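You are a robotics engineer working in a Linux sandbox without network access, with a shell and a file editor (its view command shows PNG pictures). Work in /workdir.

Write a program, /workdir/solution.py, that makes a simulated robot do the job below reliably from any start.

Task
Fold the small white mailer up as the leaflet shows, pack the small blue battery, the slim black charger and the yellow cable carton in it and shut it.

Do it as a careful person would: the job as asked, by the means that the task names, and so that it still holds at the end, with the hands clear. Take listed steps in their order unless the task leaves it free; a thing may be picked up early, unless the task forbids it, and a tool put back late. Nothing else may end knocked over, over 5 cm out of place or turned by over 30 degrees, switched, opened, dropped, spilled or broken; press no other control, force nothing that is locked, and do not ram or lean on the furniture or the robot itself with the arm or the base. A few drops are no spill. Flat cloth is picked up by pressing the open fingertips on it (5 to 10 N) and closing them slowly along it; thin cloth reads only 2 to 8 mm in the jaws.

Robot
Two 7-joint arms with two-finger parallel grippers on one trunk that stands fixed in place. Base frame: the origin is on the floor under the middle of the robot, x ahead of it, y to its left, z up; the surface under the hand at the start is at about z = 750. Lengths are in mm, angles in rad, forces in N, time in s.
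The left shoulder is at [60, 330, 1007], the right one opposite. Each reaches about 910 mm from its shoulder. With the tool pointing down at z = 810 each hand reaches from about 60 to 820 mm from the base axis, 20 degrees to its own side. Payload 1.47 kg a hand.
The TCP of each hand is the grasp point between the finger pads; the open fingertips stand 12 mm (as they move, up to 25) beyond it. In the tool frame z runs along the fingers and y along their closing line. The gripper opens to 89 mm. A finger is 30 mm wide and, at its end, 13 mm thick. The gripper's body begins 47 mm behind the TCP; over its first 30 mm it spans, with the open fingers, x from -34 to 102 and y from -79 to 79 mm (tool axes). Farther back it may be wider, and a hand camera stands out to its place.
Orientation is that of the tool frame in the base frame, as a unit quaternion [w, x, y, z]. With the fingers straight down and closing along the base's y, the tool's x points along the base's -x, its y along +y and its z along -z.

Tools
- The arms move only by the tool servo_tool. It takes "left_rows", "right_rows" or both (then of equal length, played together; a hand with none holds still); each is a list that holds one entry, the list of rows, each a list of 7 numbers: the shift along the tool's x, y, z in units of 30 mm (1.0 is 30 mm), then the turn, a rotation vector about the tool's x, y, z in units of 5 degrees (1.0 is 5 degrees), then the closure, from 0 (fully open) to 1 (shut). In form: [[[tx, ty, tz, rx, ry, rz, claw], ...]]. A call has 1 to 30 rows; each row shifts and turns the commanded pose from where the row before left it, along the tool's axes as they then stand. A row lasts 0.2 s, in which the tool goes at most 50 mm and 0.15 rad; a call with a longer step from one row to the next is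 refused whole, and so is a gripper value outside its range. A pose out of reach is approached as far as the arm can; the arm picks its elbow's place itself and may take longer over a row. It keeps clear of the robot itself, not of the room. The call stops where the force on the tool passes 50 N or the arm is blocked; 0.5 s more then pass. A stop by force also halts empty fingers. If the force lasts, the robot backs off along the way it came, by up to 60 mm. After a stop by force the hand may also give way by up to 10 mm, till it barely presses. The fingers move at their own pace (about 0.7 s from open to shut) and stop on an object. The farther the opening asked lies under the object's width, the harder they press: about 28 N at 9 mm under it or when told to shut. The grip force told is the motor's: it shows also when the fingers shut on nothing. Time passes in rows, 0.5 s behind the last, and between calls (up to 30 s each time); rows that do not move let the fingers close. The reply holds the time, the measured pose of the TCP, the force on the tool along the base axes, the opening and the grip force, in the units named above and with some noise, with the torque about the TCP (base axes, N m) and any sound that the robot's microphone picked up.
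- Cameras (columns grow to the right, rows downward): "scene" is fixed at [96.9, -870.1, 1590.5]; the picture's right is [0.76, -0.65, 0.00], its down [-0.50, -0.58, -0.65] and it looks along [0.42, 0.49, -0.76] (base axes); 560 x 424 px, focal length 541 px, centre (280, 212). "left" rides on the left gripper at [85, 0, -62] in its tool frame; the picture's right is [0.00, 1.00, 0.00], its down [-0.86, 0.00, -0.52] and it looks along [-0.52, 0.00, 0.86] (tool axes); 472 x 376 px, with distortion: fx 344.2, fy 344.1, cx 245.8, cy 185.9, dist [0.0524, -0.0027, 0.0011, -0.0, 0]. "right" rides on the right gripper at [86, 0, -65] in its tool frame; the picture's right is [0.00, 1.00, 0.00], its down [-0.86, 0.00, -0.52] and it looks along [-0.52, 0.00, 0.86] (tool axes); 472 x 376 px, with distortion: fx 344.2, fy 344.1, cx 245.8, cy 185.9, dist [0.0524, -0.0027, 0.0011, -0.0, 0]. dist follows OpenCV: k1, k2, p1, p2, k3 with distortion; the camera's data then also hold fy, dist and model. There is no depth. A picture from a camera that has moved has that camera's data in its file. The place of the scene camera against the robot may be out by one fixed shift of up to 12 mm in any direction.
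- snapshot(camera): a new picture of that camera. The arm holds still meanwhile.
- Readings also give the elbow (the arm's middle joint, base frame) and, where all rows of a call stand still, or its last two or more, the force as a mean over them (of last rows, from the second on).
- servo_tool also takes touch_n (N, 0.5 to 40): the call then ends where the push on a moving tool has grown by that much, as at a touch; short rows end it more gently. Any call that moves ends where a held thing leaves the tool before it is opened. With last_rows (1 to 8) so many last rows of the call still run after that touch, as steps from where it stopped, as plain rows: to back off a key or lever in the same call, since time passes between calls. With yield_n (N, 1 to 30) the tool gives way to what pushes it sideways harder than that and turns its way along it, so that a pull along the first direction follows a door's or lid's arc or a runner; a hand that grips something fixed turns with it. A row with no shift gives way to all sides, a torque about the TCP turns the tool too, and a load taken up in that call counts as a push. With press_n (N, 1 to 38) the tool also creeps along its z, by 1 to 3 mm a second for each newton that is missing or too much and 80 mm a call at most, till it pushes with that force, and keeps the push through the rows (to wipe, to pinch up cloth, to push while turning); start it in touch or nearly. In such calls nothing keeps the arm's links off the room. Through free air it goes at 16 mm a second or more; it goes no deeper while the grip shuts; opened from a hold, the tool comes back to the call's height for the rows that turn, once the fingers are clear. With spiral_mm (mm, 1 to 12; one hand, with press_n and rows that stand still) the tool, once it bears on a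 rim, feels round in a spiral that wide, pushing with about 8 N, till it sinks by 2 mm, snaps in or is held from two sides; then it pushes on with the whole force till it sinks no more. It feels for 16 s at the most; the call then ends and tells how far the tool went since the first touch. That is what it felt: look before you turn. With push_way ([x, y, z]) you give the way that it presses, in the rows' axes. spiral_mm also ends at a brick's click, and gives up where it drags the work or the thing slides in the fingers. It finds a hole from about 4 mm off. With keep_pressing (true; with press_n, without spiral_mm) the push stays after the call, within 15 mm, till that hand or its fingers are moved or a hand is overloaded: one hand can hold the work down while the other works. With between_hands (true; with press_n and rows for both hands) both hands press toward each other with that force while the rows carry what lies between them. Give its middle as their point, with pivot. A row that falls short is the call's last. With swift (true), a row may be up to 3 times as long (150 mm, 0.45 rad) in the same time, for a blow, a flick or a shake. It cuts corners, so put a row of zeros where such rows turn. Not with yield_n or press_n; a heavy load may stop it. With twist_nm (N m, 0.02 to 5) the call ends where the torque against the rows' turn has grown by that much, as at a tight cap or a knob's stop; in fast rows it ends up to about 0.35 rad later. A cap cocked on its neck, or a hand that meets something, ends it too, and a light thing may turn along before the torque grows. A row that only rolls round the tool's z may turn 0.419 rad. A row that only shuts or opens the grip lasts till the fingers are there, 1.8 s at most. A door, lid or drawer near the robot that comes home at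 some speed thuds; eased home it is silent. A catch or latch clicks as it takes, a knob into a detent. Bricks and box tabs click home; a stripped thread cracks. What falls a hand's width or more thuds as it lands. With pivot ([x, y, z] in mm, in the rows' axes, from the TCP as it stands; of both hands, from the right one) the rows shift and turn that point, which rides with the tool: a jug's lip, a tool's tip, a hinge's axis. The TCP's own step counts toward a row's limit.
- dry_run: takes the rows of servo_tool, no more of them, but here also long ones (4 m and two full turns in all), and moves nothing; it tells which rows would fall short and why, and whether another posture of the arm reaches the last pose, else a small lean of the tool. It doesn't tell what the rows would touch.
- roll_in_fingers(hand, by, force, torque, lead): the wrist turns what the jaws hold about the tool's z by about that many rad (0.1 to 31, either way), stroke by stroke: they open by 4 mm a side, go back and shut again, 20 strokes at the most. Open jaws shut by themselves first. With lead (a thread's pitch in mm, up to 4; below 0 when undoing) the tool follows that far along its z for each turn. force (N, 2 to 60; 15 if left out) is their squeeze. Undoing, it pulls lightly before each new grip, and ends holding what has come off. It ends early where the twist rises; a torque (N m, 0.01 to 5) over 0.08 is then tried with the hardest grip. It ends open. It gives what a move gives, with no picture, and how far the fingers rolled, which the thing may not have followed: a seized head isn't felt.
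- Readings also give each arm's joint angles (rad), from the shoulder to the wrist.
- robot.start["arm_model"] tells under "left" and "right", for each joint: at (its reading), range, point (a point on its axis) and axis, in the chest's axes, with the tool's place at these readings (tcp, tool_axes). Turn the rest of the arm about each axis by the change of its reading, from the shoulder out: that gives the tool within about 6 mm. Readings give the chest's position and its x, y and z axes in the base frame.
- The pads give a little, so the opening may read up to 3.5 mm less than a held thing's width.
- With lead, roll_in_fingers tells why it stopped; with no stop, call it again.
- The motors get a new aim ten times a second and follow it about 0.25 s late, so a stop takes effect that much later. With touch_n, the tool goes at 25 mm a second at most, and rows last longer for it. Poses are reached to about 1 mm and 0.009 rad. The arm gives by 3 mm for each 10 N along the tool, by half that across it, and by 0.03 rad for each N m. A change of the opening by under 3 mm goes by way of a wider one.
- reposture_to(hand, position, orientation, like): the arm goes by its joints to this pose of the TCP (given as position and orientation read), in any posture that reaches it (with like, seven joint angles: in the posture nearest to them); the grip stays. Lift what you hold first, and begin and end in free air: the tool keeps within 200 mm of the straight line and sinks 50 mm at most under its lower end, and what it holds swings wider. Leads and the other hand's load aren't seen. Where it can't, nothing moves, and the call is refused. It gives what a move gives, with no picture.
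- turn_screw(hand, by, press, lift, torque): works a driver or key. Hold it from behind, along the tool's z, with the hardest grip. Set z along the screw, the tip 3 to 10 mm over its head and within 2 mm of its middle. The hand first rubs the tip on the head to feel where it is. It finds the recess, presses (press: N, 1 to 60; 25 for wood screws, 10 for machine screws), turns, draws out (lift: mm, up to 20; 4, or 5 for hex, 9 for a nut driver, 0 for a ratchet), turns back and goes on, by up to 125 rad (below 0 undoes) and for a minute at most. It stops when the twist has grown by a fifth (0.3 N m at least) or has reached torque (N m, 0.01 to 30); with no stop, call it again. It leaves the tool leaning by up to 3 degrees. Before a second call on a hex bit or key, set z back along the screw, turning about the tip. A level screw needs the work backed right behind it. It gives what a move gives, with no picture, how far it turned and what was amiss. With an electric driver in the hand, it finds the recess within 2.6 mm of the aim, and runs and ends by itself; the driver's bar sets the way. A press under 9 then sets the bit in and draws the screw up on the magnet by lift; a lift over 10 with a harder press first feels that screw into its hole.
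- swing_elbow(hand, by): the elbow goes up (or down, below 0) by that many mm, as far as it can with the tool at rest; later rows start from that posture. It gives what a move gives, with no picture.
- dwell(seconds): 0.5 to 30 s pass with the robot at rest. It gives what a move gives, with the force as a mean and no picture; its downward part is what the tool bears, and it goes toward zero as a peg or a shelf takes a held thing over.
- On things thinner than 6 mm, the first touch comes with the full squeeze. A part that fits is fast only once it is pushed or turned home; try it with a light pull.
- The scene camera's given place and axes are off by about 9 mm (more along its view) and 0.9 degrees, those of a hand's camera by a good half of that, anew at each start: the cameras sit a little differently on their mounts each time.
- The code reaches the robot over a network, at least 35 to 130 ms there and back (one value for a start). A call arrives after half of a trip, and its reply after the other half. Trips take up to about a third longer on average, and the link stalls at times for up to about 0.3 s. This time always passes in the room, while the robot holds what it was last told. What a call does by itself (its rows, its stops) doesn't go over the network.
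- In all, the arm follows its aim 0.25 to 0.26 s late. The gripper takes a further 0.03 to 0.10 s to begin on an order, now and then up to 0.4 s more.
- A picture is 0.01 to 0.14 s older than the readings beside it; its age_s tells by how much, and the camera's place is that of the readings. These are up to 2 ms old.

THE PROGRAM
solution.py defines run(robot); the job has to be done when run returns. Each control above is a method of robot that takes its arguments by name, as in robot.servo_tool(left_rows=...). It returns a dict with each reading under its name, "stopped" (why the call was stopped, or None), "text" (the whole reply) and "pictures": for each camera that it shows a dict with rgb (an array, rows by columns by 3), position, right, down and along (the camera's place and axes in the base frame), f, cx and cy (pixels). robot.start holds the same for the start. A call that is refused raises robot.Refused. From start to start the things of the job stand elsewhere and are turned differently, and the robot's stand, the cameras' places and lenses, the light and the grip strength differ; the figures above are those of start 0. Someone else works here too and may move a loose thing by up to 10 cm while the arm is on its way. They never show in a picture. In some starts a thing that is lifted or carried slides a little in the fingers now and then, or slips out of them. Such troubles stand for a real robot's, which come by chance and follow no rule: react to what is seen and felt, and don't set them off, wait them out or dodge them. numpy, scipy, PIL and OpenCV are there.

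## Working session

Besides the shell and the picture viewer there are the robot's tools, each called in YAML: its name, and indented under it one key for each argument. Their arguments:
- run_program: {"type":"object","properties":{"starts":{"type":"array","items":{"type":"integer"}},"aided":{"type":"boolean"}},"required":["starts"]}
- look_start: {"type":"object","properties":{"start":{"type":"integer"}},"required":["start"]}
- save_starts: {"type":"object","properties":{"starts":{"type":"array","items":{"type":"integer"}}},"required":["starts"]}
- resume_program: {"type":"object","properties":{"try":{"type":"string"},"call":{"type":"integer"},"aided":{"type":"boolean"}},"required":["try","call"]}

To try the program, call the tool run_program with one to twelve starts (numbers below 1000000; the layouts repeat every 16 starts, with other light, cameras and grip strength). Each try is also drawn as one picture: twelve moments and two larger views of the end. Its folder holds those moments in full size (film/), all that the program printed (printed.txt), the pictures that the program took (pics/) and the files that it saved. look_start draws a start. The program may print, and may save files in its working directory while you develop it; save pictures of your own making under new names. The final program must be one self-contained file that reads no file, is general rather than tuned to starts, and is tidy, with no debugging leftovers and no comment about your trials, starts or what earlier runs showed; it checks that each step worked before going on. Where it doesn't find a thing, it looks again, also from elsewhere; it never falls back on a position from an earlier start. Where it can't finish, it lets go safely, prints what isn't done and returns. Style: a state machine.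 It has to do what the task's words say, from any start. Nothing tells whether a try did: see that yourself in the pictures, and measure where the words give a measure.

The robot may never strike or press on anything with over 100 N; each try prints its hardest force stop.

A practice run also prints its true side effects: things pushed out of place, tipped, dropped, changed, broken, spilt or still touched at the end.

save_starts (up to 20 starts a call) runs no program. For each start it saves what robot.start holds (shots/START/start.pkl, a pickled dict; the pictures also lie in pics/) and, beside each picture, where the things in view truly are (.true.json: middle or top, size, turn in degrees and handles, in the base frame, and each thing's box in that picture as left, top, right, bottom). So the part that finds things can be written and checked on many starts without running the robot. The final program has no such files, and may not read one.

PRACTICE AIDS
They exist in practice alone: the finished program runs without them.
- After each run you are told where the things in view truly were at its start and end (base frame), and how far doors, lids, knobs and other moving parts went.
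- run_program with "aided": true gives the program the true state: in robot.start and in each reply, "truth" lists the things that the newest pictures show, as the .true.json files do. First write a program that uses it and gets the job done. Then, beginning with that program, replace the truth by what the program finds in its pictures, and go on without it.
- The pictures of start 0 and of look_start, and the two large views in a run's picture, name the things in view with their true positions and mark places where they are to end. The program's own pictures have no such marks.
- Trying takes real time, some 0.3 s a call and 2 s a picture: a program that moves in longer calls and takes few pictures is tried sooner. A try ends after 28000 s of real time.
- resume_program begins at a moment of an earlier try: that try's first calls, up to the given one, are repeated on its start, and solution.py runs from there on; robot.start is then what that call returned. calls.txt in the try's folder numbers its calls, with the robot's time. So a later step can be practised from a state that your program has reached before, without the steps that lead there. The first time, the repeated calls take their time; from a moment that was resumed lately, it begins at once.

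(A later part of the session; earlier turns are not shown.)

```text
truly, at the end (base frame, mm): small white mailer left wall top middle [380.0, 41.0, 815.0], turned to 84.8 degrees (shut 90.0, open 0.0); small white mailer left outer wall middle [380.0, 44.0, 783.0], turned to 89.6 degrees (shut 90.0, open 0.0); small white mailer left lid wing middle [384.0, 32.0, 789.0], turned to 89.9 degrees (shut 90.0, open 0.0); small white mailer left inner wall middle [380.0, 37.0, 784.0], turned to 94.5 degrees (shut 90.0, open 0.0); small white mailer left front ear middle [348.0, 41.0, 784.0], turned to 89.4 degrees (shut 90.0, open 0.0); small white mailer right wall top middle [378.0, -130.0, 814.0], turned to 93.0 degrees (shut 90.0, open 0.0); small white mailer lid middle [382.0, -45.0, 812.0], turned to 93.8 degrees (shut 90.0, open 0.0); small white mailer right outer wall middle [378.0, -133.0, 783.0], turned to 89.5 degrees (shut 90.0, open 0.0); small white mailer right lid wing middle [382.0, -121.0, 789.0], turned to 90.6 degrees (shut 90.0, open 0.0); small white mailer right inner wall middle [378.0, -126.0, 783.0], turned to 86.3 degrees (shut 90.0, open 0.0); small white mailer right front ear middle [346.0, -129.0, 784.0], turned to 89.4 degrees (shut 90.0, open 0.0); small white mailer right back ear middle [407.0, -130.0, 782.0], turned to 89.4 degrees (shut 90.0, open 0.0); small white mailer back wall middle [431.0, -45.0, 783.0], turned to 88.9 degrees (shut 90.0, open 0.0); small white mailer tuck flap middle [331.0, -44.0, 782.0], turned to 85.4 degrees (shut 90.0, open 0.0); small white mailer front wall middle [324.0, -44.0, 783.0], turned to 84.5 degrees (shut 90.0, open 0.0); mailer leaflet middle [544.0, -620.0, 883.0], turned -90.0 degrees
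truly, parts that move: small white mailer front wall turns from 90 (shut) to 0 (open) degrees: 0 at the start, 0 to 146.7 on the way, 84.5 at the end; small white mailer lid turns from 90 (shut) to 0 (open) degrees: -0 at the start, -6.6 to 94.4 on the way, 93.8 at the end; small white mailer right front ear turns from 90 (shut) to 0 (open) degrees: -0 at the start, -26.3 to 172 on the way, 89.4 at the end; small white mailer tuck flap turns from 90 (shut) to 0 (open) degrees: -0 at the start, -0.7 to 112.1 on the way, 85.4 at the end; small white mailer left lid wing turns from 90 (shut) to 0 (open) degrees: 0 at the start, 0 to 172 on the way, 89.9 at the end; small white mailer back wall turns from 90 (shut) to 0 (open) degrees: -0 at the start, -0 to 153.3 on the way, 88.9 at the end; small white mailer right lid wing turns from 90 (shut) to 0 (open) degrees: 0 at the start, 0 to 172 on the way, 90.6 at the end; small white mailer right outer wall turns from 90 (shut) to 0 (open) degrees: -0 at the start, -0 to 90.7 on the way, 89.5 at the end
Trouble in "pack the cable carton": the fingers met the top of the yellow cable carton
The mailer is folded, packed and shut.

start 191: the program ran to its end; ended at 680 s after 360 calls; force stops 0; side effects: none; picture: runs/084_start191/film.png
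truly, at the start (base frame, mm): small white mailer middle [478.0, 22.0, 751.0], turned -81.0 degrees; small blue battery middle [532.0, 260.0, 759.0], turned 156.0 degrees; small white mailer inside top [482.0, 23.0, 753.0], turned -81.0 degrees; slim black charger middle [591.0, -328.0, 758.0], turned 149.0 degrees; yellow cable carton middle [651.0, -177.0, 758.0], turned -46.0 degrees; small white mailer left front ear middle [381.0, 116.0, 751.0], turned to 0.0 degrees (shut 90.0, open 0.0); small white mailer left outer wall middle [459.0, 141.0, 752.0], turned to 0.0 degrees (shut 90.0, open 0.0); small white mailer front wall middle [396.0, 10.0, 751.0], turned to 0.0 degrees (shut 90.0, open 0.0); small white mailer left wall top middle [454.0, 175.0, 752.0], turned to 0.0 degrees (shut 90.0, open 0.0); mailer leaflet middle [595.0, -617.0, 883.0], turned -91.0 degrees; small white mailer left inner wall middle [449.0, 209.0, 752.0], turned to 0.0 degrees (shut 90.0, open 0.0); small white mailer left back ear middle [542.0, 141.0, 751.0], turned to 0.0 degrees (shut 90.0, open 0.0); small white mailer back wall middle [560.0, 35.0, 751.0], turned to -0.0 degrees (shut 90.0, open 0.0); small white mailer right front ear middle [413.0, -97.0, 751.0], turned to 0.0 degrees (shut 90.0, open 0.0); small white mailer right outer wall middle [496.0, -96.0, 752.0], turned to 0.0 degrees (shut 90.0, open 0.0); small white mailer left lid wing middle [625.0, 146.0, 751.0], turned to 0.0 degrees (shut 90.0, open 0.0)
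truly, at the end (base frame, mm): small white mailer middle [371.0, 4.0, 751.0], turned -91.0 degrees; small blue battery middle [534.0, 260.0, 759.0], turned 157.0 degrees; small white mailer inside top [375.0, 4.0, 753.0], turned -91.0 degrees; slim black charger middle [446.0, -89.0, 758.0], turned -175.0 degrees; yellow cable carton middle [651.0, -177.0, 758.0], turned -46.0 degrees; small white mailer left lid wing middle [432.0, 103.0, 864.0], turned to 1.3 degrees (shut 90.0, open 0.0); small white mailer tuck flap middle [435.0, 3.0, 942.0], turned to 1.0 degrees (shut 90.0, open 0.0); small white mailer right lid wing middle [429.0, -97.0, 864.0], turned to 0.3 degrees (shut 90.0, open 0.0); small white mailer left wall top middle [372.0, 89.0, 815.0], turned to 86.6 degrees (shut 90.0, open 0.0); small white mailer lid middle [431.0, 3.0, 864.0], turned to 1.0 degrees (shut 90.0, open 0.0); small white mailer left outer wall middle [372.0, 93.0, 783.0], turned to 89.5 degrees (shut 90.0, open 0.0); small white mailer left back ear middle [403.0, 89.0, 783.0], turned to 89.4 degrees (shut 90.0, open 0.0); small white mailer left inner wall middle [372.0, 86.0, 784.0], turned to 92.8 degrees (shut 90.0, open 0.0); small white mailer right wall top middle [370.0, -81.0, 814.0], turned to 92.8 degrees (shut 90.0, open 0.0); small white mailer back wall middle [425.0, 3.0, 783.0], turned to 85.2 degrees (shut 90.0, open 0.0); small white mailer front wall middle [317.0, 5.0, 783.0], turned to 85.5 degrees (shut 90.0, open 0.0)
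truly, parts that move: small white mailer left front ear turns from 90 (shut) to 0 (open) degrees: 0 at the start, -32.3 to 172 on the way, 89.4 at the end; small white mailer left outer wall turns from 90 (shut) to 0 (open) degrees: 0 at the start, 0 to 90.7 on the way, 89.5 at the end; small white mailer front wall turns from 90 (shut) to 0 (open) degrees: 0 at the start, 0 to 148.5 on the way, 85.5 at the end; small white mailer left wall top turns from 90 (shut) to 0 (open) degrees: 0 at the start, -0.8 to 95.9 on the way, 86.6 at the end; small white mailer left inner wall turns from 90 (shut) to 0 (open) degrees: 0 at the start, -0.5 to 106.5 on the way, 92.8 at the end; small white mailer left back ear turns from 90 (shut) to 0 (open) degrees: 0 at the start, -35.7 to 172 on the way, 89.4 at the end; small white mailer back wall turns from 90 (shut) to 0 (open) degrees: -0 at the start, -0 to 151.2 on the way, 85.2 at the end; small white mailer right front ear turns from 90 (shut) to 0 (open) degrees: 0 at the start, -32.3 to 172 on the way, 89.4 at the end
Trouble in "fold the right ears": the mailer is not where it was
Trouble in "pack the charger": the slim black charger is not in the fingers
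Trouble in "pack the charger": the slim black charger is not in the fingers
Trouble in "pack the charger": the slim black charger is hemmed in
Trouble in "pack the charger": the slim black charger is hemmed in
Trouble in "pack the charger": the slim black charger is hemmed in
Trouble in "pack the charger": the slim black charger is hemmed in
Trouble in "pack the charger": the slim black charger is hemmed in
Trouble in "pack the charger": the slim black charger is hemmed in
Not done: pack the charger, pack the cable carton, pack the battery, fold the left wing, fold the right wing, fold the flap, shut the lid
```

```bash
cd /workdir && cmp solution.py dev/final_v3.py && echo same; wc -l solution.py; ls runs | tail -15; cat runs/084_start191/printed.txt | cut -c1-200 | head -40
```

```text
same
1726 solution.py
081_start171
082_start169
083_start169
084_start176
084_start177
084_start178
084_start180
084_start181
084_start182
084_start184
084_start185
084_start186
084_start187
084_start189
084_start191
Trouble in "fold the right ears": the mailer is not where it was
Trouble in "pack the charger": the slim black charger is not in the fingers
Trouble in "pack the charger": the slim black charger is not in the fingers
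Trouble in "pack the charger": the slim black charger is hemmed in
Trouble in "pack the charger": the slim black charger is hemmed in
Trouble in "pack the charger": the slim black charger is hemmed in
Trouble in "pack the charger": the slim black charger is hemmed in
Trouble in "pack the charger": the slim black charger is hemmed in
Trouble in "pack the charger": the slim black charger is hemmed in
Not done: pack the charger, pack the cable carton, pack the battery, fold the left wing, fold the right wing, fold the flap, shut the lid
```

```bash
cd /workdir && cat dev/c_job.py
```

```text
# ---------------------------------------------------------------- the job

# Fingers astride the front wall: on which half, where along it and how low, the camera's azimuth,
# and how far the hand leans outwards and forwards.
Stance = namedtuple('Stance', 'side u z camera out tilt')
# How the flat blank is tackled: the hand that lifts and on which half, the azimuth that the other
# hand leans to, the lifting hand's camera azimuth and lean forwards and outwards, and its camera's
# azimuth for the pinch.
Plan = namedtuple('Plan', 'worker side azimuth lift pinch')
LIFTS = (90, 18, 0), (90, 18, 15), (270, 18, 0), (270, 6, 0), (270, 6, 15)
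Hold = namedtuple('Hold', 'hand stance anchor')

SQUARE = -90.                        # the mailer's yaw with the lid away from the robot
OVER_LID = 245.
ON_FLOOR, ON_BACK_WALL = (-8., 24.), (-45., 84.)   # where the holding hand presses
FROM_BESIDE = viewing((55, -45, 30), grip(175, 0, 62), 320)
SIDE_VIEW_ERROR = 1.8                # from there the mailer seems that much further off than it is


def jaws(stance, width, up=0., v=0., rows=1):
    tilt = rot(X, stance.tilt)
    point = vec(0, -CREASE, up) + tilt @ vec(stance.u, v, stance.z)
    return mirrored(tip_at(point, tilt @ grip(stance.camera, 0, stance.out), width, rows), stance.side)


def holding(spot, azimuth, z):
    """Shut fingers that lean away from the other hand, with their lowest edge over a spot."""
    return corner((*spot, z), grip(azimuth, azimuth, 25), -Z)


def on_front_wall(lift, angle, radius):
    """Shut fingers against the outside of the front wall."""
    def wall(radius):
        hinge = vec(np.interp(angle, (21, 90), (24, 50)), -CREASE, CARD / 2)
        return hinge + rot(X, -angle) @ vec(0, -radius, -CARD / 2)

    camera, forwards, outwards = lift
    R = rot(Y, outwards) @ grip(camera, 270, forwards)
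    point = wall(radius) if angle > 72 else wall(WALL) + R[:, 2] * min(WALL - radius, wall(WALL)[2] - 12)
    return corner(point, R, Y)


def behind_panel(R, hinge, azimuth, back, radius, clear=0.):
    """Shut fingers against the outside of an upright panel that points from `hinge` towards `azimuth`."""
    normal = flat(azimuth + 90 * back)
    half = TIP[0] * abs(R[:, 0] @ normal) + TIP[1] * abs(R[:, 1] @ normal)
    return tip_at(vec(*hinge) + radius * flat(azimuth) + (CARD / 2 + half + clear) * normal, R)


def from_the_side(azimuth, lean=69., roll=0.):
    """A nearly level hand with its camera up."""
    return grip(180 + azimuth + roll, azimuth, lean)


def behind_front_ear(angle, out=0., clear=0.):
    R = from_the_side(np.interp(angle, (60, 140), (20, -3)), 65, np.interp(angle, (60, 140), (0, -14)))
    hinge = 84.7 + out, -CREASE - np.interp(angle, (160, 174), (0, 2.5)), 26
    return behind_panel(R, hinge, angle, -1, np.interp(angle, (110, 160), (32, 24)), clear)


def behind_back_ear(angle, out=0., clear=0.):
    R, give = from_the_side(np.interp(angle, (30, 90), (-22, -10))), np.interp(angle, (110, 150, 174), (0, 7, 12))
    hinge = 84.7 + out, CREASE + give, np.interp(angle, (30, 90), (30, 26))
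    return behind_panel(R, hinge, -angle, 1, np.interp(angle, (50, 90), (38, 33)), clear)


def behind_wing(angle, out=0., clear=0.):
    R = from_the_side(np.interp(angle, (30, 90), (-22, -10)))
    v = np.interp(angle, (0, 70, 110, 150, 174), (56, 50, 54, 62, 68))
    return behind_panel(R, (77.3 + out, v, 100), -angle, 1, 36, clear)


def over_side(u, z, lean, width=0., rows=1, camera=None):
    """Fingers across a side wall, with the edge of the inner pad at u and z."""
    R = grip(camera or np.interp(lean, (8, 24), (270, 252)), 0, lean)
    return tip_at(vec(u, -12, z) + R[:, 1] * math.copysign(width / 2, R[0, 1]), R, width, rows)


def on_lid(lid, flap, along, outside=0.):
    """A point of the lid (along < 0) or of the flap, counted from their crease."""
    return vec(0, 55, 64) + rot(X, lid) @ (LID * Z) + rot(X, lid + flap * (along > 0)) @ vec(0, outside, along)


def clenched(ways):
    return [way._replace(claw=1.) for way in ways]


def descent(way):
    """Two poses on the way down to a thing: one higher than the lid, and one from which the camera sees it well."""
    near = drawn_back(way, 130)._replace(claw=min(way.claw, claw_for(70)))
    return moved(near, 0, 0, OVER_LID + 15 - near.p[2]), near


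def gap(one, other):
    """The free space between two arms, each given by its elbow, its last two joints and its tool."""
    one, other = (np.linspace(arm[:2], arm[1:3], 6).reshape(-1, 3) for arm in (one, other))
    return np.linalg.norm(one[:, None] - other, axis=2).min() - 115


def tightness(*margins):
    return sum(max(0, 40 - margin) ** 2 for margin in margins)


def distances(points, cuboid):
    """How far some points lie from a cuboid, which is given by a frame and two corners."""
    frame, low, high = cuboid
    return np.linalg.norm(frame.local(points) - np.clip(frame.local(points), low, high), axis=1)


def clearance(p, R, width, obstacles):
    """How far a hand, taken as a cluster of balls, keeps from some cuboids."""
    finger = (width / 2 + 3, 10, 12), (width / 2 + 16, -28, 13), (62, -60, 17), (62, -85, 16)
    balls = np.array([(0, side * y, z, radius) for side in (-1, 1) for y, z, radius in finger]
                     + [(0, 0, -85, 42), (-38, 0, -105, 22), (0, 0, -150, 48), (0, 0, -215, 48)]
                     + [(85, 0, -68, 21), (65, 0, -112, 18)])
    return min((distances(p + balls[:, :3] @ R.T, cuboid) - balls[:, 3]).min() for cuboid in obstacles)


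class Job:
    """The steps of the job.  Each raises Trouble if it did not work, and can then be begun again."""

    def __init__(self, robot):
        self.robot = robot
        self.hands = Hands(robot)
        self.eyes = Eyes(robot)
        self.angles = {}     # the creases as they are believed to stand
        self.edge = None     # the x of the table's front edge
        self.home = None     # the place near that edge where the mailer is worked on
        self.held = None     # the hand on the front wall
        self.loose = {}      # where the things lie that are not packed yet
        self.packed = {}     # where the others lie in the mailer
        self.fence = {}      # the y up to which the table beside a thing is sure to be free
        self.missed = BASE   # the last place where a close look did not show a thing
        self.lost = False    # whether the mailer has to be searched for
        self.surveyed = False   # whether that has just been done

    # ------------------------------------------------------------ small moves

    def own(self, hand, *ways, **options):
        """Plays ways that are written for the right hand."""
        return self.hands.move(hand, *(mirrored(way, SIDE[hand]) for way in ways), **options)

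    def travel(self, ways):
        self.hands.travel({hand: [mirrored(way, SIDE[hand]) for way in path] for hand, path in ways.items()})

    def within(self, frame, way):
        """A way that is given in another frame."""
        own = self.hands.frame
        return way._replace(p=own.local(frame.world(way.p)), R=own.axes.T @ frame.axes @ way.R)

    def ease(self, hand, frame, way):
        return self.hands.arm[hand].ease(frame.world(way.p), frame.axes @ way.R)

    def land(self, hand, way, force, above=8., below=8.):
        """Comes down until the fingers touch, which they should do at `way`, and presses."""
        self.hands.move(hand, moved(way, 0, 0, above))
        if not self.hands.move(hand, moved(way, 0, 0, -below), step=2, touch_n=2.5):
            raise Trouble('there was nothing under the fingers')
        self.hands.press(hand, force)

    def withdraw(self):
        """Lets go of the mailer and takes both hands up."""
        self.release()
        hands = self.hands
        for hand in HANDS:
            if hands.tip(hand)[2] < OVER_LID - 20:
                way = hands.unloaded(hand, rows=4)
                if hands.width(hand) > 1:
                    way = way._replace(claw=claw_for(min(hands.width(hand) + 16, FULL_OPENING)))
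                hands.move(hand, way)
                back = drawn_back(slow(way, 1), 70)
                hands.travel({hand: [back, moved(back, 0, 0, max(0., OVER_LID - back.p[2]))]})

    # ------------------------------------------------------------ looking

    def look(self, hand):
        """Finds the mailer anew near where it was.  Returns the picture, and how far it has moved in mm."""
        view, before = self.eyes.view(hand), self.hands.frame
        place, angles, share = self.eyes.fit([view], before, self.angles)
        if share < 0.8:   # a wall that is hard to see may have been taken for another edge
            firm = self.eyes.fit([view], before, self.angles, firm=True)
            place, angles, share = firm if firm[2] > share else (place, angles, share)
        self.hands.seen(place, angles, share, before); self.hands.keep('look', [view], frame=tuple(before), angles=self.angles, held=bool(self.held)) #D
        certain, self.surveyed = self.held or self.surveyed, False
        if share < (0.4 if certain else 0.7):
            self.lost = True
            raise Trouble('the mailer is not where it was')
        shift = before.local(place.origin)
        if self.held:   # the fingers tell the rest better than the camera does
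            if abs(shift[1]) > 10 or abs(wrap(place.yaw - before.yaw)) > 8:
                raise Trouble('the mailer has slid in the fingers')
            along = (shift[0] + SIDE[hand] * SIDE_VIEW_ERROR) * X
            place = Frame(*before.world(along)[:2], before.yaw)
            self.held = self.held._replace(anchor=self.held.anchor - along)
        self.hands.frame = place
        if not self.angles.get('left outer'):   # after that the walls stand firm
            self.angles = angles
        return view, norm(shift) + 1.5 * abs(wrap(place.yaw - before.yaw))

    def views_from(self, poses):
        """Pictures from poses in the base frame."""
        self.hands.travel({hand: [self.within(BASE, way)] for hand, way in poses.items()})
        return [self.eyes.view(hand) for hand in poses]

    def survey(self):
        """Looks over the table from above, finds the mailer and the table's edge, and calibrates the cameras."""
        first = self.edge is None
        views = [self.eyes.view(hand, self.robot.start) for hand in HANDS] if first else []
        for count, (x, y, z, camera, lean) in enumerate(
                ((360, 130, 400, 180, 20), (480, 220, 330, 120, 0), (520, 110, 380, 180, 18), (400, 250, 400, 150, 0))):
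            views += self.views_from({
                hand: tip_at((x, -side * y, z), grip(180 + side * (180 - camera), 0, lean), FULL_OPENING)
                for hand, side in SIDE.items()})
            if not count:
                continue
            near = None if first or count == 3 else self.hands.frame
            place, angles, share = self.eyes.find_mailer(views[-4:], self.angles, near)
            if first:
                place, angles, share = self.eyes.fit(views, place, angles, calibrate=True)
                self.edge = self.eyes.table_edge(views, place.x - 80)
            self.hands.keep('survey', views, frame=tuple(place), angles=self.angles) #D
            self.hands.seen(place, angles, share, place); log('edge', self.edge, {h: np.round(m, 1).tolist() for h, m in self.eyes.mount.items()}) #D
            if share > 0.68 and self.edge:
                self.hands.frame, self.angles, self.lost, self.surveyed = place, angles, False, True
                x = max(self.edge + 70, 350.)
                y = np.clip(place.y - 20, np.interp(x, (400, 460), (-45, 25)), 90)
                self.home = self.home or Frame(x, y, SQUARE)
                return
            views = views[-2:]
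        self.edge = None if first else self.edge
        raise Trouble('the mailer is not to be seen')

    # ------------------------------------------------------------ holding the front wall

    def pinch(self, hand, stance):
        more = np.interp(self.angles['front'], (55, 72), (12, 0))   # for a wall that leans further out
        astride = [jaws(stance, 42 + 2 * more, z - stance.z, -8 - more) for z in (100, 76, 52 - more)]
        closing = ((42, -8), (30, -7), (20, -6), (12, -4), (6, -1.5), (0, 0), (0, 0), (0, 0), (0, 0))
        self.hands.move(hand, *astride[:2])
        if self.hands.move(hand, astride[2], step=5, touch_n=5):
            raise Trouble('the fingers met the top of the front wall')
        self.hands.move(hand, *(jaws(stance, width, 0, v) for width, v in closing))
        self.held = Hold(hand, stance, vec(self.hands.tip(hand)[0], -CREASE - stance.z * sind(stance.tilt), 0))
        self.angles['front'] = 90. - stance.tilt
        self.hands.say('pinched', [hand], fw=90 - stance.tilt) #D
        self.check_hold()

    def check_hold(self):
        if not 1.2 < self.hands.width(self.held.hand) < 6:
            raise Trouble('the front wall is not in the fingers')

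    def follow(self):
        """Moves the mailer's frame along with the fingers that hold it."""
        frame = self.hands.frame
        x, y, _ = frame.world(self.hands.tip(self.held.hand) - self.held.anchor)
        self.hands.frame = Frame(x, y, frame.yaw)

    def release(self):
        if not self.held:
            return
        self.follow()
        (hand, stance, _), self.held = self.held, None
        up = self.hands.tip(hand)[2] - stance.z + 1
        opening = ((8, -2), (16, -5), (28, -7), (42, -8), (42, -8))
        self.hands.move(hand, jaws(stance, 0, up, rows=2), *(jaws(stance, width, up, v) for width, v in opening),
                        jaws(stance, 42, 100 - stance.z, -8))
        self.angles['front'] = 86. if self.angles.get('left outer') else 76.
        self.hands.say('released', [hand]) #D

    def hold(self, hand, low=False, swing=False):
        """The hand clamps the front wall, brings the mailer before the other hand and holds it down.

        A `low` hold reaches to the floor and has its camera outwards, clear of a hand over the side wall.
        With `swing` the other hand needs room to swing a panel round.  Returns that hand's picture.
        """
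        hands, worker = self.hands, OTHER[hand]
        stance = Stance(SIDE[hand], 50, 8.5, 0, 7, 4) if low else Stance(SIDE[hand], 40, 30, 180, 0, 5)
        inward, outward = FROM_BESIDE, viewing((50, -20, 20), grip(350, 0, 7), 320)
        if not self.held or self.held[:2] != (hand, stance):
            self.release()
            self.travel({worker: self.by_way_of_side(worker, FROM_BESIDE),
                         hand: self.by_way_of_side(hand, outward if low else inward)})
            self.look(hand)
            self.pinch(hand, stance)
        place, frame = self.home, hands.frame
        if worker == RIGHT and swing:   # the further from the table's edge, the more may stand on the right
            place = place._replace(y=place.y + max(0., place.x - self.edge - 110))
        if norm(place.origin - frame.origin) > 15 or frame.x < 370 or abs(wrap(place.yaw - frame.yaw)) > 6:
< truncated lines 291-755 >
..."""Goes near a way in a thing's frame and finds the thing anew.  Returns the way in the mailer's frame."""
        before = self.loose[thing]
        self.hands.travel({hand: descent(self.within(before, way))})
        views = [self.eyes.view(hand)]
        score, place = self.eyes.find_thing(views, thing, before, 45)
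        self.hands.saw(thing, score, place); self.hands.keep('closer', views, frame=tuple(before), thing=thing.name) #D
        place = place._replace(yaw=before.yaw + wrap(2 * (place.yaw - before.yaw)) / 2)
        if score < 0.45 or norm(place.origin - before.origin) > 20 or abs(place.yaw - before.yaw) > 20:
            missed, self.missed = self.missed, before
            if norm(missed.origin - before.origin) > 6:
                raise Trouble(f'the {thing.name} is not where it was')
            place = before   # a new search has found it there again, so it is the close view that misleads
        self.loose[thing] = place
        return self.within(place, way)

    def drag_clear(self, hand, thing):
        """Presses on top of a thing that is too far off or hemmed in, and drags it to where it can be grasped."""
        hands, start, goals = self.hands, self.loose[thing], []
        obstacles = self.obstacles(thing)
        for distance, azimuth in itertools.product((45, 85, 125, 165), range(60, 301, 20)):
            path = start.origin + np.linspace(0.25, 1, 4)[:, None] * distance * flat(azimuth)
            goal = Frame(*path[-1, :2], start.yaw)
            margin = min(min(distances(path, cuboid).min() for cuboid in obstacles) - thing.length / 2, 15)
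            if margin > -10:
                goals.append((min(margin, self.best_grasp(hand, thing, goal)[0]) - distance / 20, goal))
        if not goals:
            raise Trouble(f'the {thing.name} is hemmed in')
        goal = max(goals)[1]
        ways = [corner((0, 0, thing.height), grip(azimuth + flip, azimuth, lean), -Z)
                for azimuth in range(0, 360, 30) for lean, flip in ((15, 0), (25, 0), (35, 180))]
        way = max(ways, key=lambda way: min(self.room(hand, thing, place, way) for place in (start, goal)))
        log('drag', thing.name, np.round(start), np.round(goal), max(goals)[0], [round(self.room(hand, thing, place, way)) for place in (start, goal)]) #D
        way = self.approach(hand, thing, way)
        hands.move(hand, slow(drawn_back(way, 40), 4))
        self.land(hand, way, 8, above=12)
        shift = (goal.origin - self.loose[thing].origin) @ hands.frame.axes
        hands.move(hand, hands.aim(hand, shift), step=8)
        hands.say('dragged', [hand]) #D
        hands.move(hand, hands.aim(hand, 15 * Z, rows=2), *clenched(descent(hands.aim(hand))[::-1]))
        self.loose[thing] = goal._replace(yaw=self.loose[thing].yaw)

    def grasps(self, hand, thing):
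        return abs(self.hands.width(hand) - thing.width + 1) < 4 or self.hands.mock

    def check_grasp(self, hand, thing):
        if not self.grasps(hand, thing):
            raise Trouble(f'the {thing.name} is not in the fingers')

    def pick(self, hand, thing):
        """Grasps a thing.  Returns the grasp in the frame of the place where it lay."""
        hands = self.hands
        if self.best_grasp(hand, thing, self.loose[thing])[0] < 5:
            self.drag_clear(hand, thing)
        margin, grasp = self.best_grasp(hand, thing, self.loose[thing])
        log('grasp', thing.name, round(margin), round(heading((self.loose[thing].axes @ grasp.R)[:, 0]))) #D
        if margin < -5:
            raise Trouble(f'there is no room to grasp the {thing.name}')
        way = self.approach(hand, thing, grasp)
        hands.move(hand, drawn_back(way, 22))
        if hands.move(hand, way, step=5, touch_n=4):
            raise Trouble(f'the fingers met the top of the {thing.name}')
        grasp = tip_at(grasp.p + grasp.R[:, 2] * tip_length(grasp.claw), grasp.R, thing.width)._replace(claw=1.)
        shut = self.within(self.loose[thing], grasp)
        hands.move(hand, slow(shut, 3), slow(shut, 2))
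        hands.say('gripped', [hand]) #D
        self.check_grasp(hand, thing)
        return grasp

    def lift(self, hand, thing, grasp):
        shut = self.within(self.loose[thing], grasp)
        self.hands.move(hand, slow(moved(shut, 0, 0, 30), 2), *clenched(descent(shut)[::-1]))
        self.check_grasp(hand, thing)

    def put_back(self, hand, thing, grasp):
        hands, shut = self.hands, self.within(self.loose[thing], grasp)
        hands.travel({hand: [hands.risen(hand, OVER_LID), *clenched(descent(shut)), drawn_back(shut, 25)]})
        hands.move(hand, shut, step=5, touch_n=3)

    def look_inside(self, hand):
        """Looks straight down into the mailer."""
        way = viewing((0, 35, 10), grip(270, 90, 20), 360)
        self.hands.travel({hand: [way._replace(claw=self.hands.claw[hand])]})
        return self.look(hand)

    def put(self, hand, thing, u, push):
        """Sets the held thing down in the mailer at `u`, and pushes it on to one side."""
        hands, R = self.hands, grip(270, 270, 10)

        def at(u, z, width, rows=1):
            return tip_at((u, 3, z), R, width, rows)

        def held(z):
            return at(u, z, thing.width)._replace(claw=1.)

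        before = hands.frame
        if self.look_inside(hand)[1] < 8:   # the held thing hides much, so only a clear change counts
            hands.frame = before
        self.check_grasp(hand, thing)
        # For the thing that goes between the others, the fingers stay above these.
        low = thing.height - 10 + CARD if push else CHARGER.height + CARD + 4.5
        hands.move(hand, moved(held(OVER_LID), 0, -25, 0), held(130), held(90))
        hands.move(hand, held(low), step=5, touch_n=4)
        hands.say('down', [hand]) #D
        height = max(low, hands.tip(hand)[2])
        if height > 48:
            raise Trouble(f'something is in the way of the {thing.name}')
        ways = [at(u, height, thing.width + 8, 4), at(u, max(height, 30), thing.width + 8, 2)]
        if push and height < low + 10:
            inner, last = u - push * (thing.width / 2 + 15), push * (60.5 - thing.width)
            ways += [at(inner, 30, 0, 3), at(inner, 12, 0, 2), at(last, 12, 0, 6), at(last - 6 * push, 14, 0)]
        hands.move(hand, *ways, drawn_back(slow(ways[-1], 2), 90),
                   moved(drawn_back(ways[-1], 90), 0, -10, OVER_LID - 100))

    def pack(self, thing, u, push):
        self.release()
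        if thing not in self.loose:
            self.seek_things()
        hand = LEFT if self.loose.get(thing, self.home).y > self.hands.frame.y else RIGHT
        self.park(OTHER[hand])
        if thing in self.loose:   # else it may have slipped from the fingers into the mailer
            grasp = self.pick(hand, thing)
            if not push:
                faces = [place.x - math.copysign(other.width / 2, place.x) for other, place in self.packed.items()]
                u = np.clip(sum(faces) / 2, -10, 10)
            try:
                self.lift(hand, thing, grasp)
                self.put(hand, thing, u, push)
            except (Trouble, self.robot.Refused):
                if self.grasps(hand, thing):
                    self.put_back(hand, thing, grasp)
                raise
            del self.loose[thing]
        score, place = self.eyes.find_thing(self.look_inside(hand)[:1], thing, self.hands.frame, 70, packed=True)
        self.hands.saw(thing, score, place) #D
        frame = self.hands.frame
        u, v, _ = frame.local(place.origin)
        if score < 0.5 or abs(v) > CREASE - thing.width / 2 + 5:
            raise Trouble(f'the {thing.name} is not to be seen in the mailer')
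        self.packed[thing] = Frame(u, v, wrap(2 * (place.yaw - frame.yaw)) / 2)
        log('packed', np.round(self.packed[thing])) #D

    # ------------------------------------------------------------ the lid

    def lean_on_wall(self):
        """The right hand holds the mailer down by the top of its side wall, clear of the lid."""
        if self.hands.mock and self.angles.get('flap'): return #D
        if self.hands.force(RIGHT)[2] > 10:
            return
        if not self.angles.get('flap'):   # once folded, the flap hangs over the front wall
            self.hold(LEFT)
        way = corner((85.5, 0, RIM), grip(175, -5, 82), -Z)
        self.travel({RIGHT: [moved(way, 50, 0, 70)]})
        self.own(RIGHT, moved(way, 30, 0, 22), moved(way, 0, 0, 10), slow(way, 2))
        self.hands.press(RIGHT, 22)
        self.hands.say('leaning') #D
        if abs(self.hands.tip(RIGHT)[2] - RIM - TIP[0]) > 5 and not self.hands.mock:
            self.lost = True
            raise Trouble('the side wall is not under the fingers')
        self.release()
        self.travel({LEFT: [tip_at((150, -30, 170), grip(180, 0, 30))]})

    def fold_flap(self):
        """The left hand pinches the flap from its side and rolls it over.  It first draws a leaning lid back."""
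        def at(lid, flap, width=0., u=46):
            return tip_at(on_lid(lid, flap, 33) + vec(u, 1, 0), rot(X, lid + flap) @ grip(0, 0, 90), width)

        self.lean_on_wall()
        start = (self.angles['lid'], self.angles['flap']) if self.angles.get('flap') else (0, 0)
        self.travel({LEFT: [tip_at((190, 20, 200), grip(90, 0, 45)), at(0, 0, 50, 150),
                            at(*start, 50, 150), at(*start, 50, 100)]})
        self.own(LEFT, at(*start, 50), *(at(*start, width) for width in (30, 15, 0, 0, 0)))
        self.hands.say('pinched') #D
        if not 1.2 < self.hands.width(LEFT) < 6 and not self.hands.mock:
            raise Trouble('the flap is not in the fingers')
        if start[0] > 20:
            self.own(LEFT, *(at(lid, start[1]) for lid in np.linspace(start[0], -25, 10)), at(-10, start[1]))
            self.hands.say('drawn back') #D
        self.own(LEFT, *(at(0, flap) for flap in np.arange(92, start[1], -7.7)[::-1]))
        self.hands.say('flap', tf=90) #D
        self.own(LEFT, *(at(0, flap) for flap in np.linspace(85, 48, 6)),
                 at(0, 48, 12), at(0, 48, 24), at(0, 48, 24), at(0, 48, 24, 110))
        self.hands.say('let go', tf=45) #D
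        self.angles.update(lid=0., flap=45.)

    def shut_lid(self):
        """Fingers astride the crease fold the flap under and steer it in behind the front wall; then they press."""
        hands = self.hands

        def astride(lid, flap, along=35, steepest=-30.):
            front, rear = on_lid(lid, flap, along, CARD / 2), on_lid(lid, flap, -34, 3.5)
            tilt, width = rot(X, max(steepest, heading((rear - front)[1:]))), min(56., norm(rear - front))
            return tip_at(front + tilt @ Y * width / 2 - 6 * X, tilt @ grip(180), width, 2)

        def on_top(lid, tilt, width=0., back=34., rows=2):
            """The rear finger is on the lid."""
            R = rot(X, tilt)
            return tip_at(on_lid(lid, 0, -back, CARD / 2) - R @ Y * width / 2 - 6 * X, R @ grip(180), width, rows)

        if self.angles['lid'] > 20:
            self.fold_flap()
        self.lean_on_wall()
        above = moved(astride(-7, 46, steepest=-20.), 0, 0, 35)
        self.travel({LEFT: [moved(above, 130, 0, 0)]})
        self.own(LEFT, above, moved(astride(-7, 46), 0, 0, 10))
        hands.say('above') #D
        self.own(LEFT, *(astride(*angles) for angles in ((0, 53), (7, 63), (12, 76), (16, 90), (20, 104), (30, 109))))
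        hands.say('under', l=25, tf=110) #D
        if hands.force(LEFT)[2] > 10 or hands.tip(LEFT)[2] > 135:
            raise Trouble('the fingers slid off the flap')
        self.angles.update(lid=45., flap=52.)   # as they spring back unless the flap gets in
        self.own(LEFT, *(astride(*angles) for angles in (
            (42, 110), (52, 110), (57, 110), (61, 110), (66, 107), (70, 103, 27), (74, 97, 20), (77, 91, 15))))
        hands.say('steered', l=72, tf=105) #D
        self.own(LEFT, on_top(77, 5, 48), on_top(77, -10, 50), on_top(77, -20, 50),
                 *(on_top(77, -20, width, rows=1) for width in (35, 18, 0, 0)))
        hands.say('on top', l=76, tf=100) #D
        for lid in (84, 88, 92, 95, 98, 101):
            self.own(LEFT, on_top(lid, min(0, lid - 92), back=26))
            hands.say(f'lid {lid}', l=min(lid, 90), tf=90) #D
            if hands.force(LEFT)[2] > (12 if hands.tip(LEFT)[2] < RIM + 2 else 6):
                break
        height = hands.tip(LEFT)[2]
        hands.move(LEFT, hands.aim(LEFT, 12 * Z, rows=4), hands.aim(LEFT, 90 * Z, rows=3))
        hands.move(RIGHT, hands.aim(RIGHT, 25 * Z, rows=3), hands.aim(RIGHT, (60, 0, 70), rows=2))
        hands.say('free') #D
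        if height > RIM + 1 and not hands.mock:
            raise Trouble('the lid does not go down')
        self.travel({LEFT: [viewing((0, 0, RIM), grip(175, 0, 75), 300)],
                     RIGHT: [tip_at((220, 0, 180), grip(175, 0, 30))]})
        shut = {**self.angles, 'back': 90., 'lid': 90., 'flap': 90.}
        hands.say('end') #D
        if self.eyes.stands_out(self.eyes.view(LEFT), hands.frame, shut, {'lid': 68.}) > 0.5:
            raise Trouble('the lid has sprung open')


STEPS = (
    ('find the mailer', Job.survey),
    ('fold the front wall', Job.fold_front_wall),
    ('break the back crease', Job.break_back_crease),
    ('carry the blank', Job.carry),
    ('fold the back wall', Job.fold_back_wall),
    ('fold the right ears', Job.fold_ears, RIGHT),
    ('fold the left ears', Job.fold_ears, LEFT),
    ('fold the left side', Job.fold_side, LEFT),
    ('fold the right side', Job.fold_side, RIGHT),
    ('pack the charger', Job.pack, CHARGER, -17., -1),
    ('pack the cable carton', Job.pack, CARTON, 15., 1),
    ('pack the battery', Job.pack, BATTERY, 0., 0),
    ('fold the left wing', Job.fold_wing, LEFT),
    ('fold the right wing', Job.fold_wing, RIGHT),
    ('fold the flap', Job.fold_flap),
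    ('shut the lid', Job.shut_lid))
TRIES = 8


def run(robot):
    job, names = Job(robot), [step[0] for step in STEPS]
    state, failures = 0, dict.fromkeys(names, 0)
    while state < len(STEPS):
        name, step, *arguments = STEPS[state]
        log('==', name, 'cpu %.0f' % time.process_time()) #D
        if name == STOP: return #D
        try:
            if job.lost:
                job.survey()
            step(job, *arguments)
            state += 1
        except (Trouble, robot.Refused) as trouble:
            print(f'Trouble in "{name}": {trouble}')
            log('TROUBLE', trouble); job.hands.say('trouble') #D
            failures[name] += 1
            job.loose = {}
            try:
                job.withdraw()
            except (Trouble, robot.Refused):
                failures[name] = TRIES
            if failures[name] >= TRIES:
                print('Not done: ' + ', '.join(names[state:]))
                return
            state = names.index(getattr(trouble, 'back_to', None) or name)
    print('The mailer is folded, packed and shut.')
```

```bash
cd /workdir && grep -n "    def " dev/c_job.py | sed -n 1,80p; sed -n 276,325p dev/c_job.py
```

```text
35:    def wall(radius):
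124:    def __init__(self, robot):
141:    def own(self, hand, *ways, **options):
145:    def travel(self, ways):
148:    def within(self, frame, way):
153:    def ease(self, hand, frame, way):
156:    def land(self, hand, way, force, above=8., below=8.):
163:    def withdraw(self):
178:    def look(self, hand):
202:    def views_from(self, poses):
207:    def survey(self):
237:    def pinch(self, hand, stance):
250:    def check_hold(self):
254:    def follow(self):
260:    def release(self):
272:    def hold(self, hand, low=False, swing=False):
301:    def by_way_of_side(self, hand, way):
311:    def carry_path(self):
320:    def plan(self):
324:        def trial(hand, side, *ways):
349:    def aloft(way):
353:    def over_blank(self, plan, spot, target, camera):
360:        def cost(way):
368:    def approach_blank(self, plan, spot, target):
379:    def lever(self, plan):
410:    def fold_front_wall(self):
439:    def take_blank(self, plan):
446:    def break_back_crease(self):
465:    def carry(self):
485:    def fold_back_wall(self):
490:        def at(angle, radius, back=0.):
491:            def wall(radius):
539:    def swing_in(self, hand, at, start=0):
550:    def fold_ears(self, hand):
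565:    def raise_side(self, hand):
569:        def at(u, z):
572:        def under(angle):
591:    def roll_over(self, hand):
598:    def roll_over_again(self, hand):
600:        def at(u, z, lean=50, width=80):
609:    def lower_inner_wall(self, hand):
622:    def squeeze_side(self, hand):
624:        def at(width, z, rows=2):
644:    def seat_tab(self, hand):
659:    def stand_back_wall(self, hand):
669:    def fold_side(self, hand):
691:    def fold_wing(self, hand):
705:    def obstacles(self, thing):
716:    def room(self, hand, thing, place, way):
723:    def best_grasp(self, hand, thing, place):
728:    def park(self, *hands):
733:    def seek_things(self):
754:    def approach(self, hand, thing, way):
770:    def drag_clear(self, hand, thing):
796:    def grasps(self, hand, thing):
799:    def check_grasp(self, hand, thing):
803:    def pick(self, hand, thing):
823:    def lift(self, hand, thing, grasp):
828:    def put_back(self, hand, thing, grasp):
833:    def look_inside(self, hand):
839:    def put(self, hand, thing, u, push):
843:        def at(u, z, width, rows=1):
846:        def held(z):
868:    def pack(self, thing, u, push):
898:    def lean_on_wall(self):
916:    def fold_flap(self):
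918:        def at(lid, flap, width=0., u=46):
939:    def shut_lid(self):
943:        def astride(lid, flap, along=35, steepest=-30.):
948:        def on_top(lid, tilt, width=0., back=34., rows=2):
        With `swing` the other hand needs room to swing a panel round.  Returns that hand's picture.
        """
        hands, worker = self.hands, OTHER[hand]
        stance = Stance(SIDE[hand], 50, 8.5, 0, 7, 4) if low else Stance(SIDE[hand], 40, 30, 180, 0, 5)
        inward, outward = FROM_BESIDE, viewing((50, -20, 20), grip(350, 0, 7), 320)
        if not self.held or self.held[:2] != (hand, stance):
            self.release()
            self.travel({worker: self.by_way_of_side(worker, FROM_BESIDE),
                         hand: self.by_way_of_side(hand, outward if low else inward)})
            self.look(hand)
            self.pinch(hand, stance)
        place, frame = self.home, hands.frame
        if worker == RIGHT and swing:   # the further from the table's edge, the more may stand on the right
            place = place._replace(y=place.y + max(0., place.x - self.edge - 110))
        if norm(place.origin - frame.origin) > 15 or frame.x < 370 or abs(wrap(place.yaw - frame.yaw)) > 6:
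            way = hands.unloaded(hand, 8 * Z, rows=2)
            hands.move(hand, way, self.within(place, way), self.within(place, moved(way, 0, 0, -8)), step=30, turn=0.06)
            hands.frame = place
            self.check_hold()
        hands.press(hand, 14)
        self.follow()
        self.travel({worker: [inward]})
        hands.say('held') #D
        return self.look(worker)[0]

    def by_way_of_side(self, hand, way):
        """A path that does any large roll beside the mailer."""
        up = mirrored(self.hands.risen(hand, 150), SIDE[hand])
        camera, goal = lean_and_camera(up.R)[1], lean_and_camera(way.R)[1]
        if abs(wrap(goal - camera)) < 50:
            return [up, way]
        return [up, tip_at((160, -30, 175), grip(camera)), tip_at((170, -20, 175), grip(goal)), way]

    # ------------------------------------------------------------ front and back wall

    def carry_path(self):
        """The places on the way to the work place: the blank is turned near the table's edge, where there is room."""
        start, goal = self.hands.frame, self.home
        turn = wrap(goal.yaw - start.yaw)
        if abs(turn) < 45:
            return [Frame(*(vec(*start) + t * vec(goal.x - start.x, goal.y - start.y, turn))) for t in (0, 0.5, 1)]
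        return [start] + [Frame(max(goal.x, 400.), goal.y + math.copysign(20, turn), start.yaw + t * turn)
                          for t in np.linspace(0, 1, 2 + int(abs(turn) / 18))] + [goal]

    def plan(self):
        """Shares out the work on the flat blank so that the arms keep clear of their limits and of each other."""
        frame, options = self.hands.frame, []

        def trial(hand, side, *ways):
            tried = [self.ease(hand, frame, mirrored(way, side)) for way in ways]
```

```bash
cd /workdir && a=$(grep -n "def obstacles" dev/c_job.py | cut -d: -f1); sed -n "$((a-25)),757p" dev/c_job.py
```

```text
            if self.angles['back'] < 83 or hand == LEFT:
                self.stand_back_wall(hand)
            self.raise_side(hand)
            self.angles = shut
            self.roll_over(hand)
        self.lower_inner_wall(hand)
        self.squeeze_side(hand)
        self.seat_tab(hand)
        if 'click' not in hands.heard and not hands.mock:
            raise Trouble('the tab did not click')

    def fold_wing(self, hand):
        R = from_the_side(-10)
        self.hold(OTHER[hand], swing=True)
        self.travel({hand: [tip_at((170, -10, 125), R), behind_wing(0, 50, 28)]})
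        self.swing_in(hand, behind_wing)
        angles = {**self.angles, f'{hand} wing': 90.}
        self.hands.say('wing', **{hand[0] + 'lw': 90}) #D
        self.travel({hand: [tip_at((150, 0, 170), R), FROM_BESIDE]})
        if self.eyes.stands_out(self.eyes.view(hand), self.hands.frame, angles, {f'{hand} wing': 20.}) > 0.5:
            raise Trouble('the wing still stands out')
        self.angles = angles

    # ------------------------------------------------------------ packing

    def obstacles(self, thing):
        """The mailer, the other things, and whatever may stand beyond the things on the right and at the back."""
        frame, far = self.hands.frame, 2000.
        mailer = [(frame, (-90, -60, 0), (90, 60, RIM)), (frame, (-132, 45, 0), (132, 90, 160)),
                  (frame, (-78, 45, 0), (78, 95, 222))]
        others = [(place, (-other.width / 2, -other.length / 2, 0), (other.width / 2, other.length / 2, other.height))
                  for other, place in self.loose.items() if other is not thing]
        beyond = [(BASE, (self.edge + 455, -far, 0), (far, far, 130)),
                  (BASE, (self.edge + 200, -far, 0), (far, self.fence[thing], 270))]
        return mailer + others + beyond

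    def room(self, hand, thing, place, way):
        """The least margin of a hand that comes down to a thing."""
        obstacles, path = self.obstacles(thing), [*descent(way), way]
        margins = [clearance(place.world(way.p), place.axes @ way.R, FULL_OPENING * (1 - way.claw), obstacles)
                   for way in path]
        return min(*margins, *(self.ease(hand, place, way)[0] for way in path[::2]))

    def best_grasp(self, hand, thing, place):
        """The margin and the pose of the better grasp across a thing's width."""
        ways = [tip_at((0, 0, thing.height - 10), grip(camera, camera, 10), thing.width + 24) for camera in (90, 270)]
        return max(((self.room(hand, thing, place, way), way) for way in ways), key=lambda option: option[0])

    def park(self, *hands):
        """Takes hands to their own sides, higher than the lid."""
        self.travel({hand: [mirrored(self.hands.risen(hand, 150), SIDE[hand]),
                            tip_at((220, 10, OVER_LID), grip(250))] for hand in hands})

    def seek_things(self):
        """Finds the things that are not packed yet."""
        wanted = [thing for thing in (BATTERY, CHARGER, CARTON) if thing not in self.packed]
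        self.park(*HANDS)
        frame, scores = self.hands.frame, {}
        for x, y, lean in ((150, 170, 0), (70, 260, 10), (190, 110, 15), (-20, 200, 20)):
            views = self.views_from({
                hand: tip_at((frame.x + x, frame.y - side * y, 300), grip(180 - 15 * side, 0, lean), FULL_OPENING)
                for hand, side in SIDE.items()})
            self.hands.keep('seek', views, frame=tuple(self.hands.frame), edge=self.edge) #D
            for thing in wanted:
                score, place = max(self.eyes.find_thing([view], thing, (self.edge + 200, view.eye[1]), 280)
                                   for view in views)
                self.hands.saw(thing, score, place) #D
                if score > scores.get(thing, 0.58):
                    scores[thing], self.loose[thing] = score, place
            if all(scores.get(thing, 0.) > 0.68 for thing in wanted):
                break
        for thing, place in self.loose.items():
            self.fence[thing] = min(self.fence.get(thing, math.inf), place.y - 40, frame.y - 250)

    def approach(self, hand, thing, way):
        """Goes near a way in a thing's frame and finds the thing anew.  Returns the way in the mailer's frame."""
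        before = self.loose[thing]
        self.hands.travel({hand: descent(self.within(before, way))})
```

```bash
cd /workdir && cat dev/vq.py; cat dev/x3.py; ls runs/084_start191/pics | tail -60 | tr '\n' ' '; cat dev/sheet.py
```

```text
exec(open('/workdir/dev/vt.py').read())
log=lambda *a:None
run,things,lo,hi=sys.argv[1],[{'b':BATTERY,'c':CHARGER,'y':CARTON}[k] for k in sys.argv[2]],int(sys.argv[3]),int(sys.argv[4])
e=Eyes(None); ims=[]
for f in sorted(glob.glob(f'/workdir/runs/{run}/pics/*.png')):
    n=int(os.path.basename(f)[:3])
    if lo<=n<=hi and 'scene' not in f:
        v=V(e,f); out=[]
        for t in things:
            s,p=e.find_thing([v],t,(620,v.eye[1]),280); out.append((t.colour,round(s,2),np.round(p).tolist()))
        print(os.path.basename(f),np.round(v.eye).tolist(),out)
        im=overlay(v); cv2.putText(im,os.path.basename(f),(4,20),0,.6,(0,255,255),2); ims.append(cv2.resize(im,None,fx=.62,fy=.62))
show(ims[:15],5)

def run(robot):
    job = Job(robot); hands = job.hands
    for h in HANDS: job.eyes.view(h)
    job.edge = 380; hands.frame = Frame(445, 95, SQUARE); job.home = Frame(450, 90, SQUARE)
    job.angles = {'front': 86., 'back': 86., 'lid': 1., **{f'{h} {n}': 90. for h in HANDS for n in ('outer', 'top', 'inner', 'front ear', 'back ear')}}
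    job.survey()
    for _ in range(3):
        try:
            job.pack(CHARGER, -17., -1); print('DONE', job.packed); return
        except (Trouble, robot.Refused) as trouble:
            print('TROUBLE', trouble); job.loose = {}; job.withdraw()
333_left.json 333_left.png 334_right.json 334_right.png 337_left.json 337_left.png 338_right.json 338_right.png 342_left.json 342_left.png 343_right.json 343_right.png 349_left.json 349_left.png 350_right.json 350_right.png 353_left.json 353_left.png 354_right.json 354_right.png 357_left.json 357_left.png 358_right.json 358_right.png 365_left.json 365_left.png 366_right.json 366_right.png 369_left.json 369_left.png 370_right.json 370_right.png 373_left.json 373_left.png 374_right.json 374_right.png 381_left.json 381_left.png 382_right.json 382_right.png 385_left.json 385_left.png 386_right.json 386_right.png 389_left.json 389_left.png 390_right.json 390_right.png 396_left.json 396_left.png 397_right.json 397_right.png 400_left.json 400_left.png 401_right.json 401_right.png 405_left.json 405_left.png 406_right.json 406_right.png """sheet.py 078 : the last look into the box and the last picture of each try"""
import sys,glob,json,cv2,numpy as np
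ims=[]
for r in sorted(glob.glob(f'/workdir/runs/{sys.argv[1]}_*'),key=lambda r:int(r.split('start')[1])):
    fs=sorted(f for f in glob.glob(r+'/pics/*.png') if 'scene' not in f); down=[f for f in fs if json.load(open(f[:-4]+'.json'))['along'][2]<-0.97]
    a=cv2.imread(down[-1])[90:330,96:396]; b=cv2.imread(fs[-1])[70:310,156:336]
    im=np.hstack([a,b]); cv2.putText(im,r.split('start')[1],(4,20),0,.7,(0,255,255),2); ims.append(im)
ims+=[ims[0]*0]*(-len(ims)%3); cv2.imwrite('/workdir/pics/a.png',np.vstack([np.hstack(ims[i:i+3]) for i in range(0,len(ims),3)]))
```

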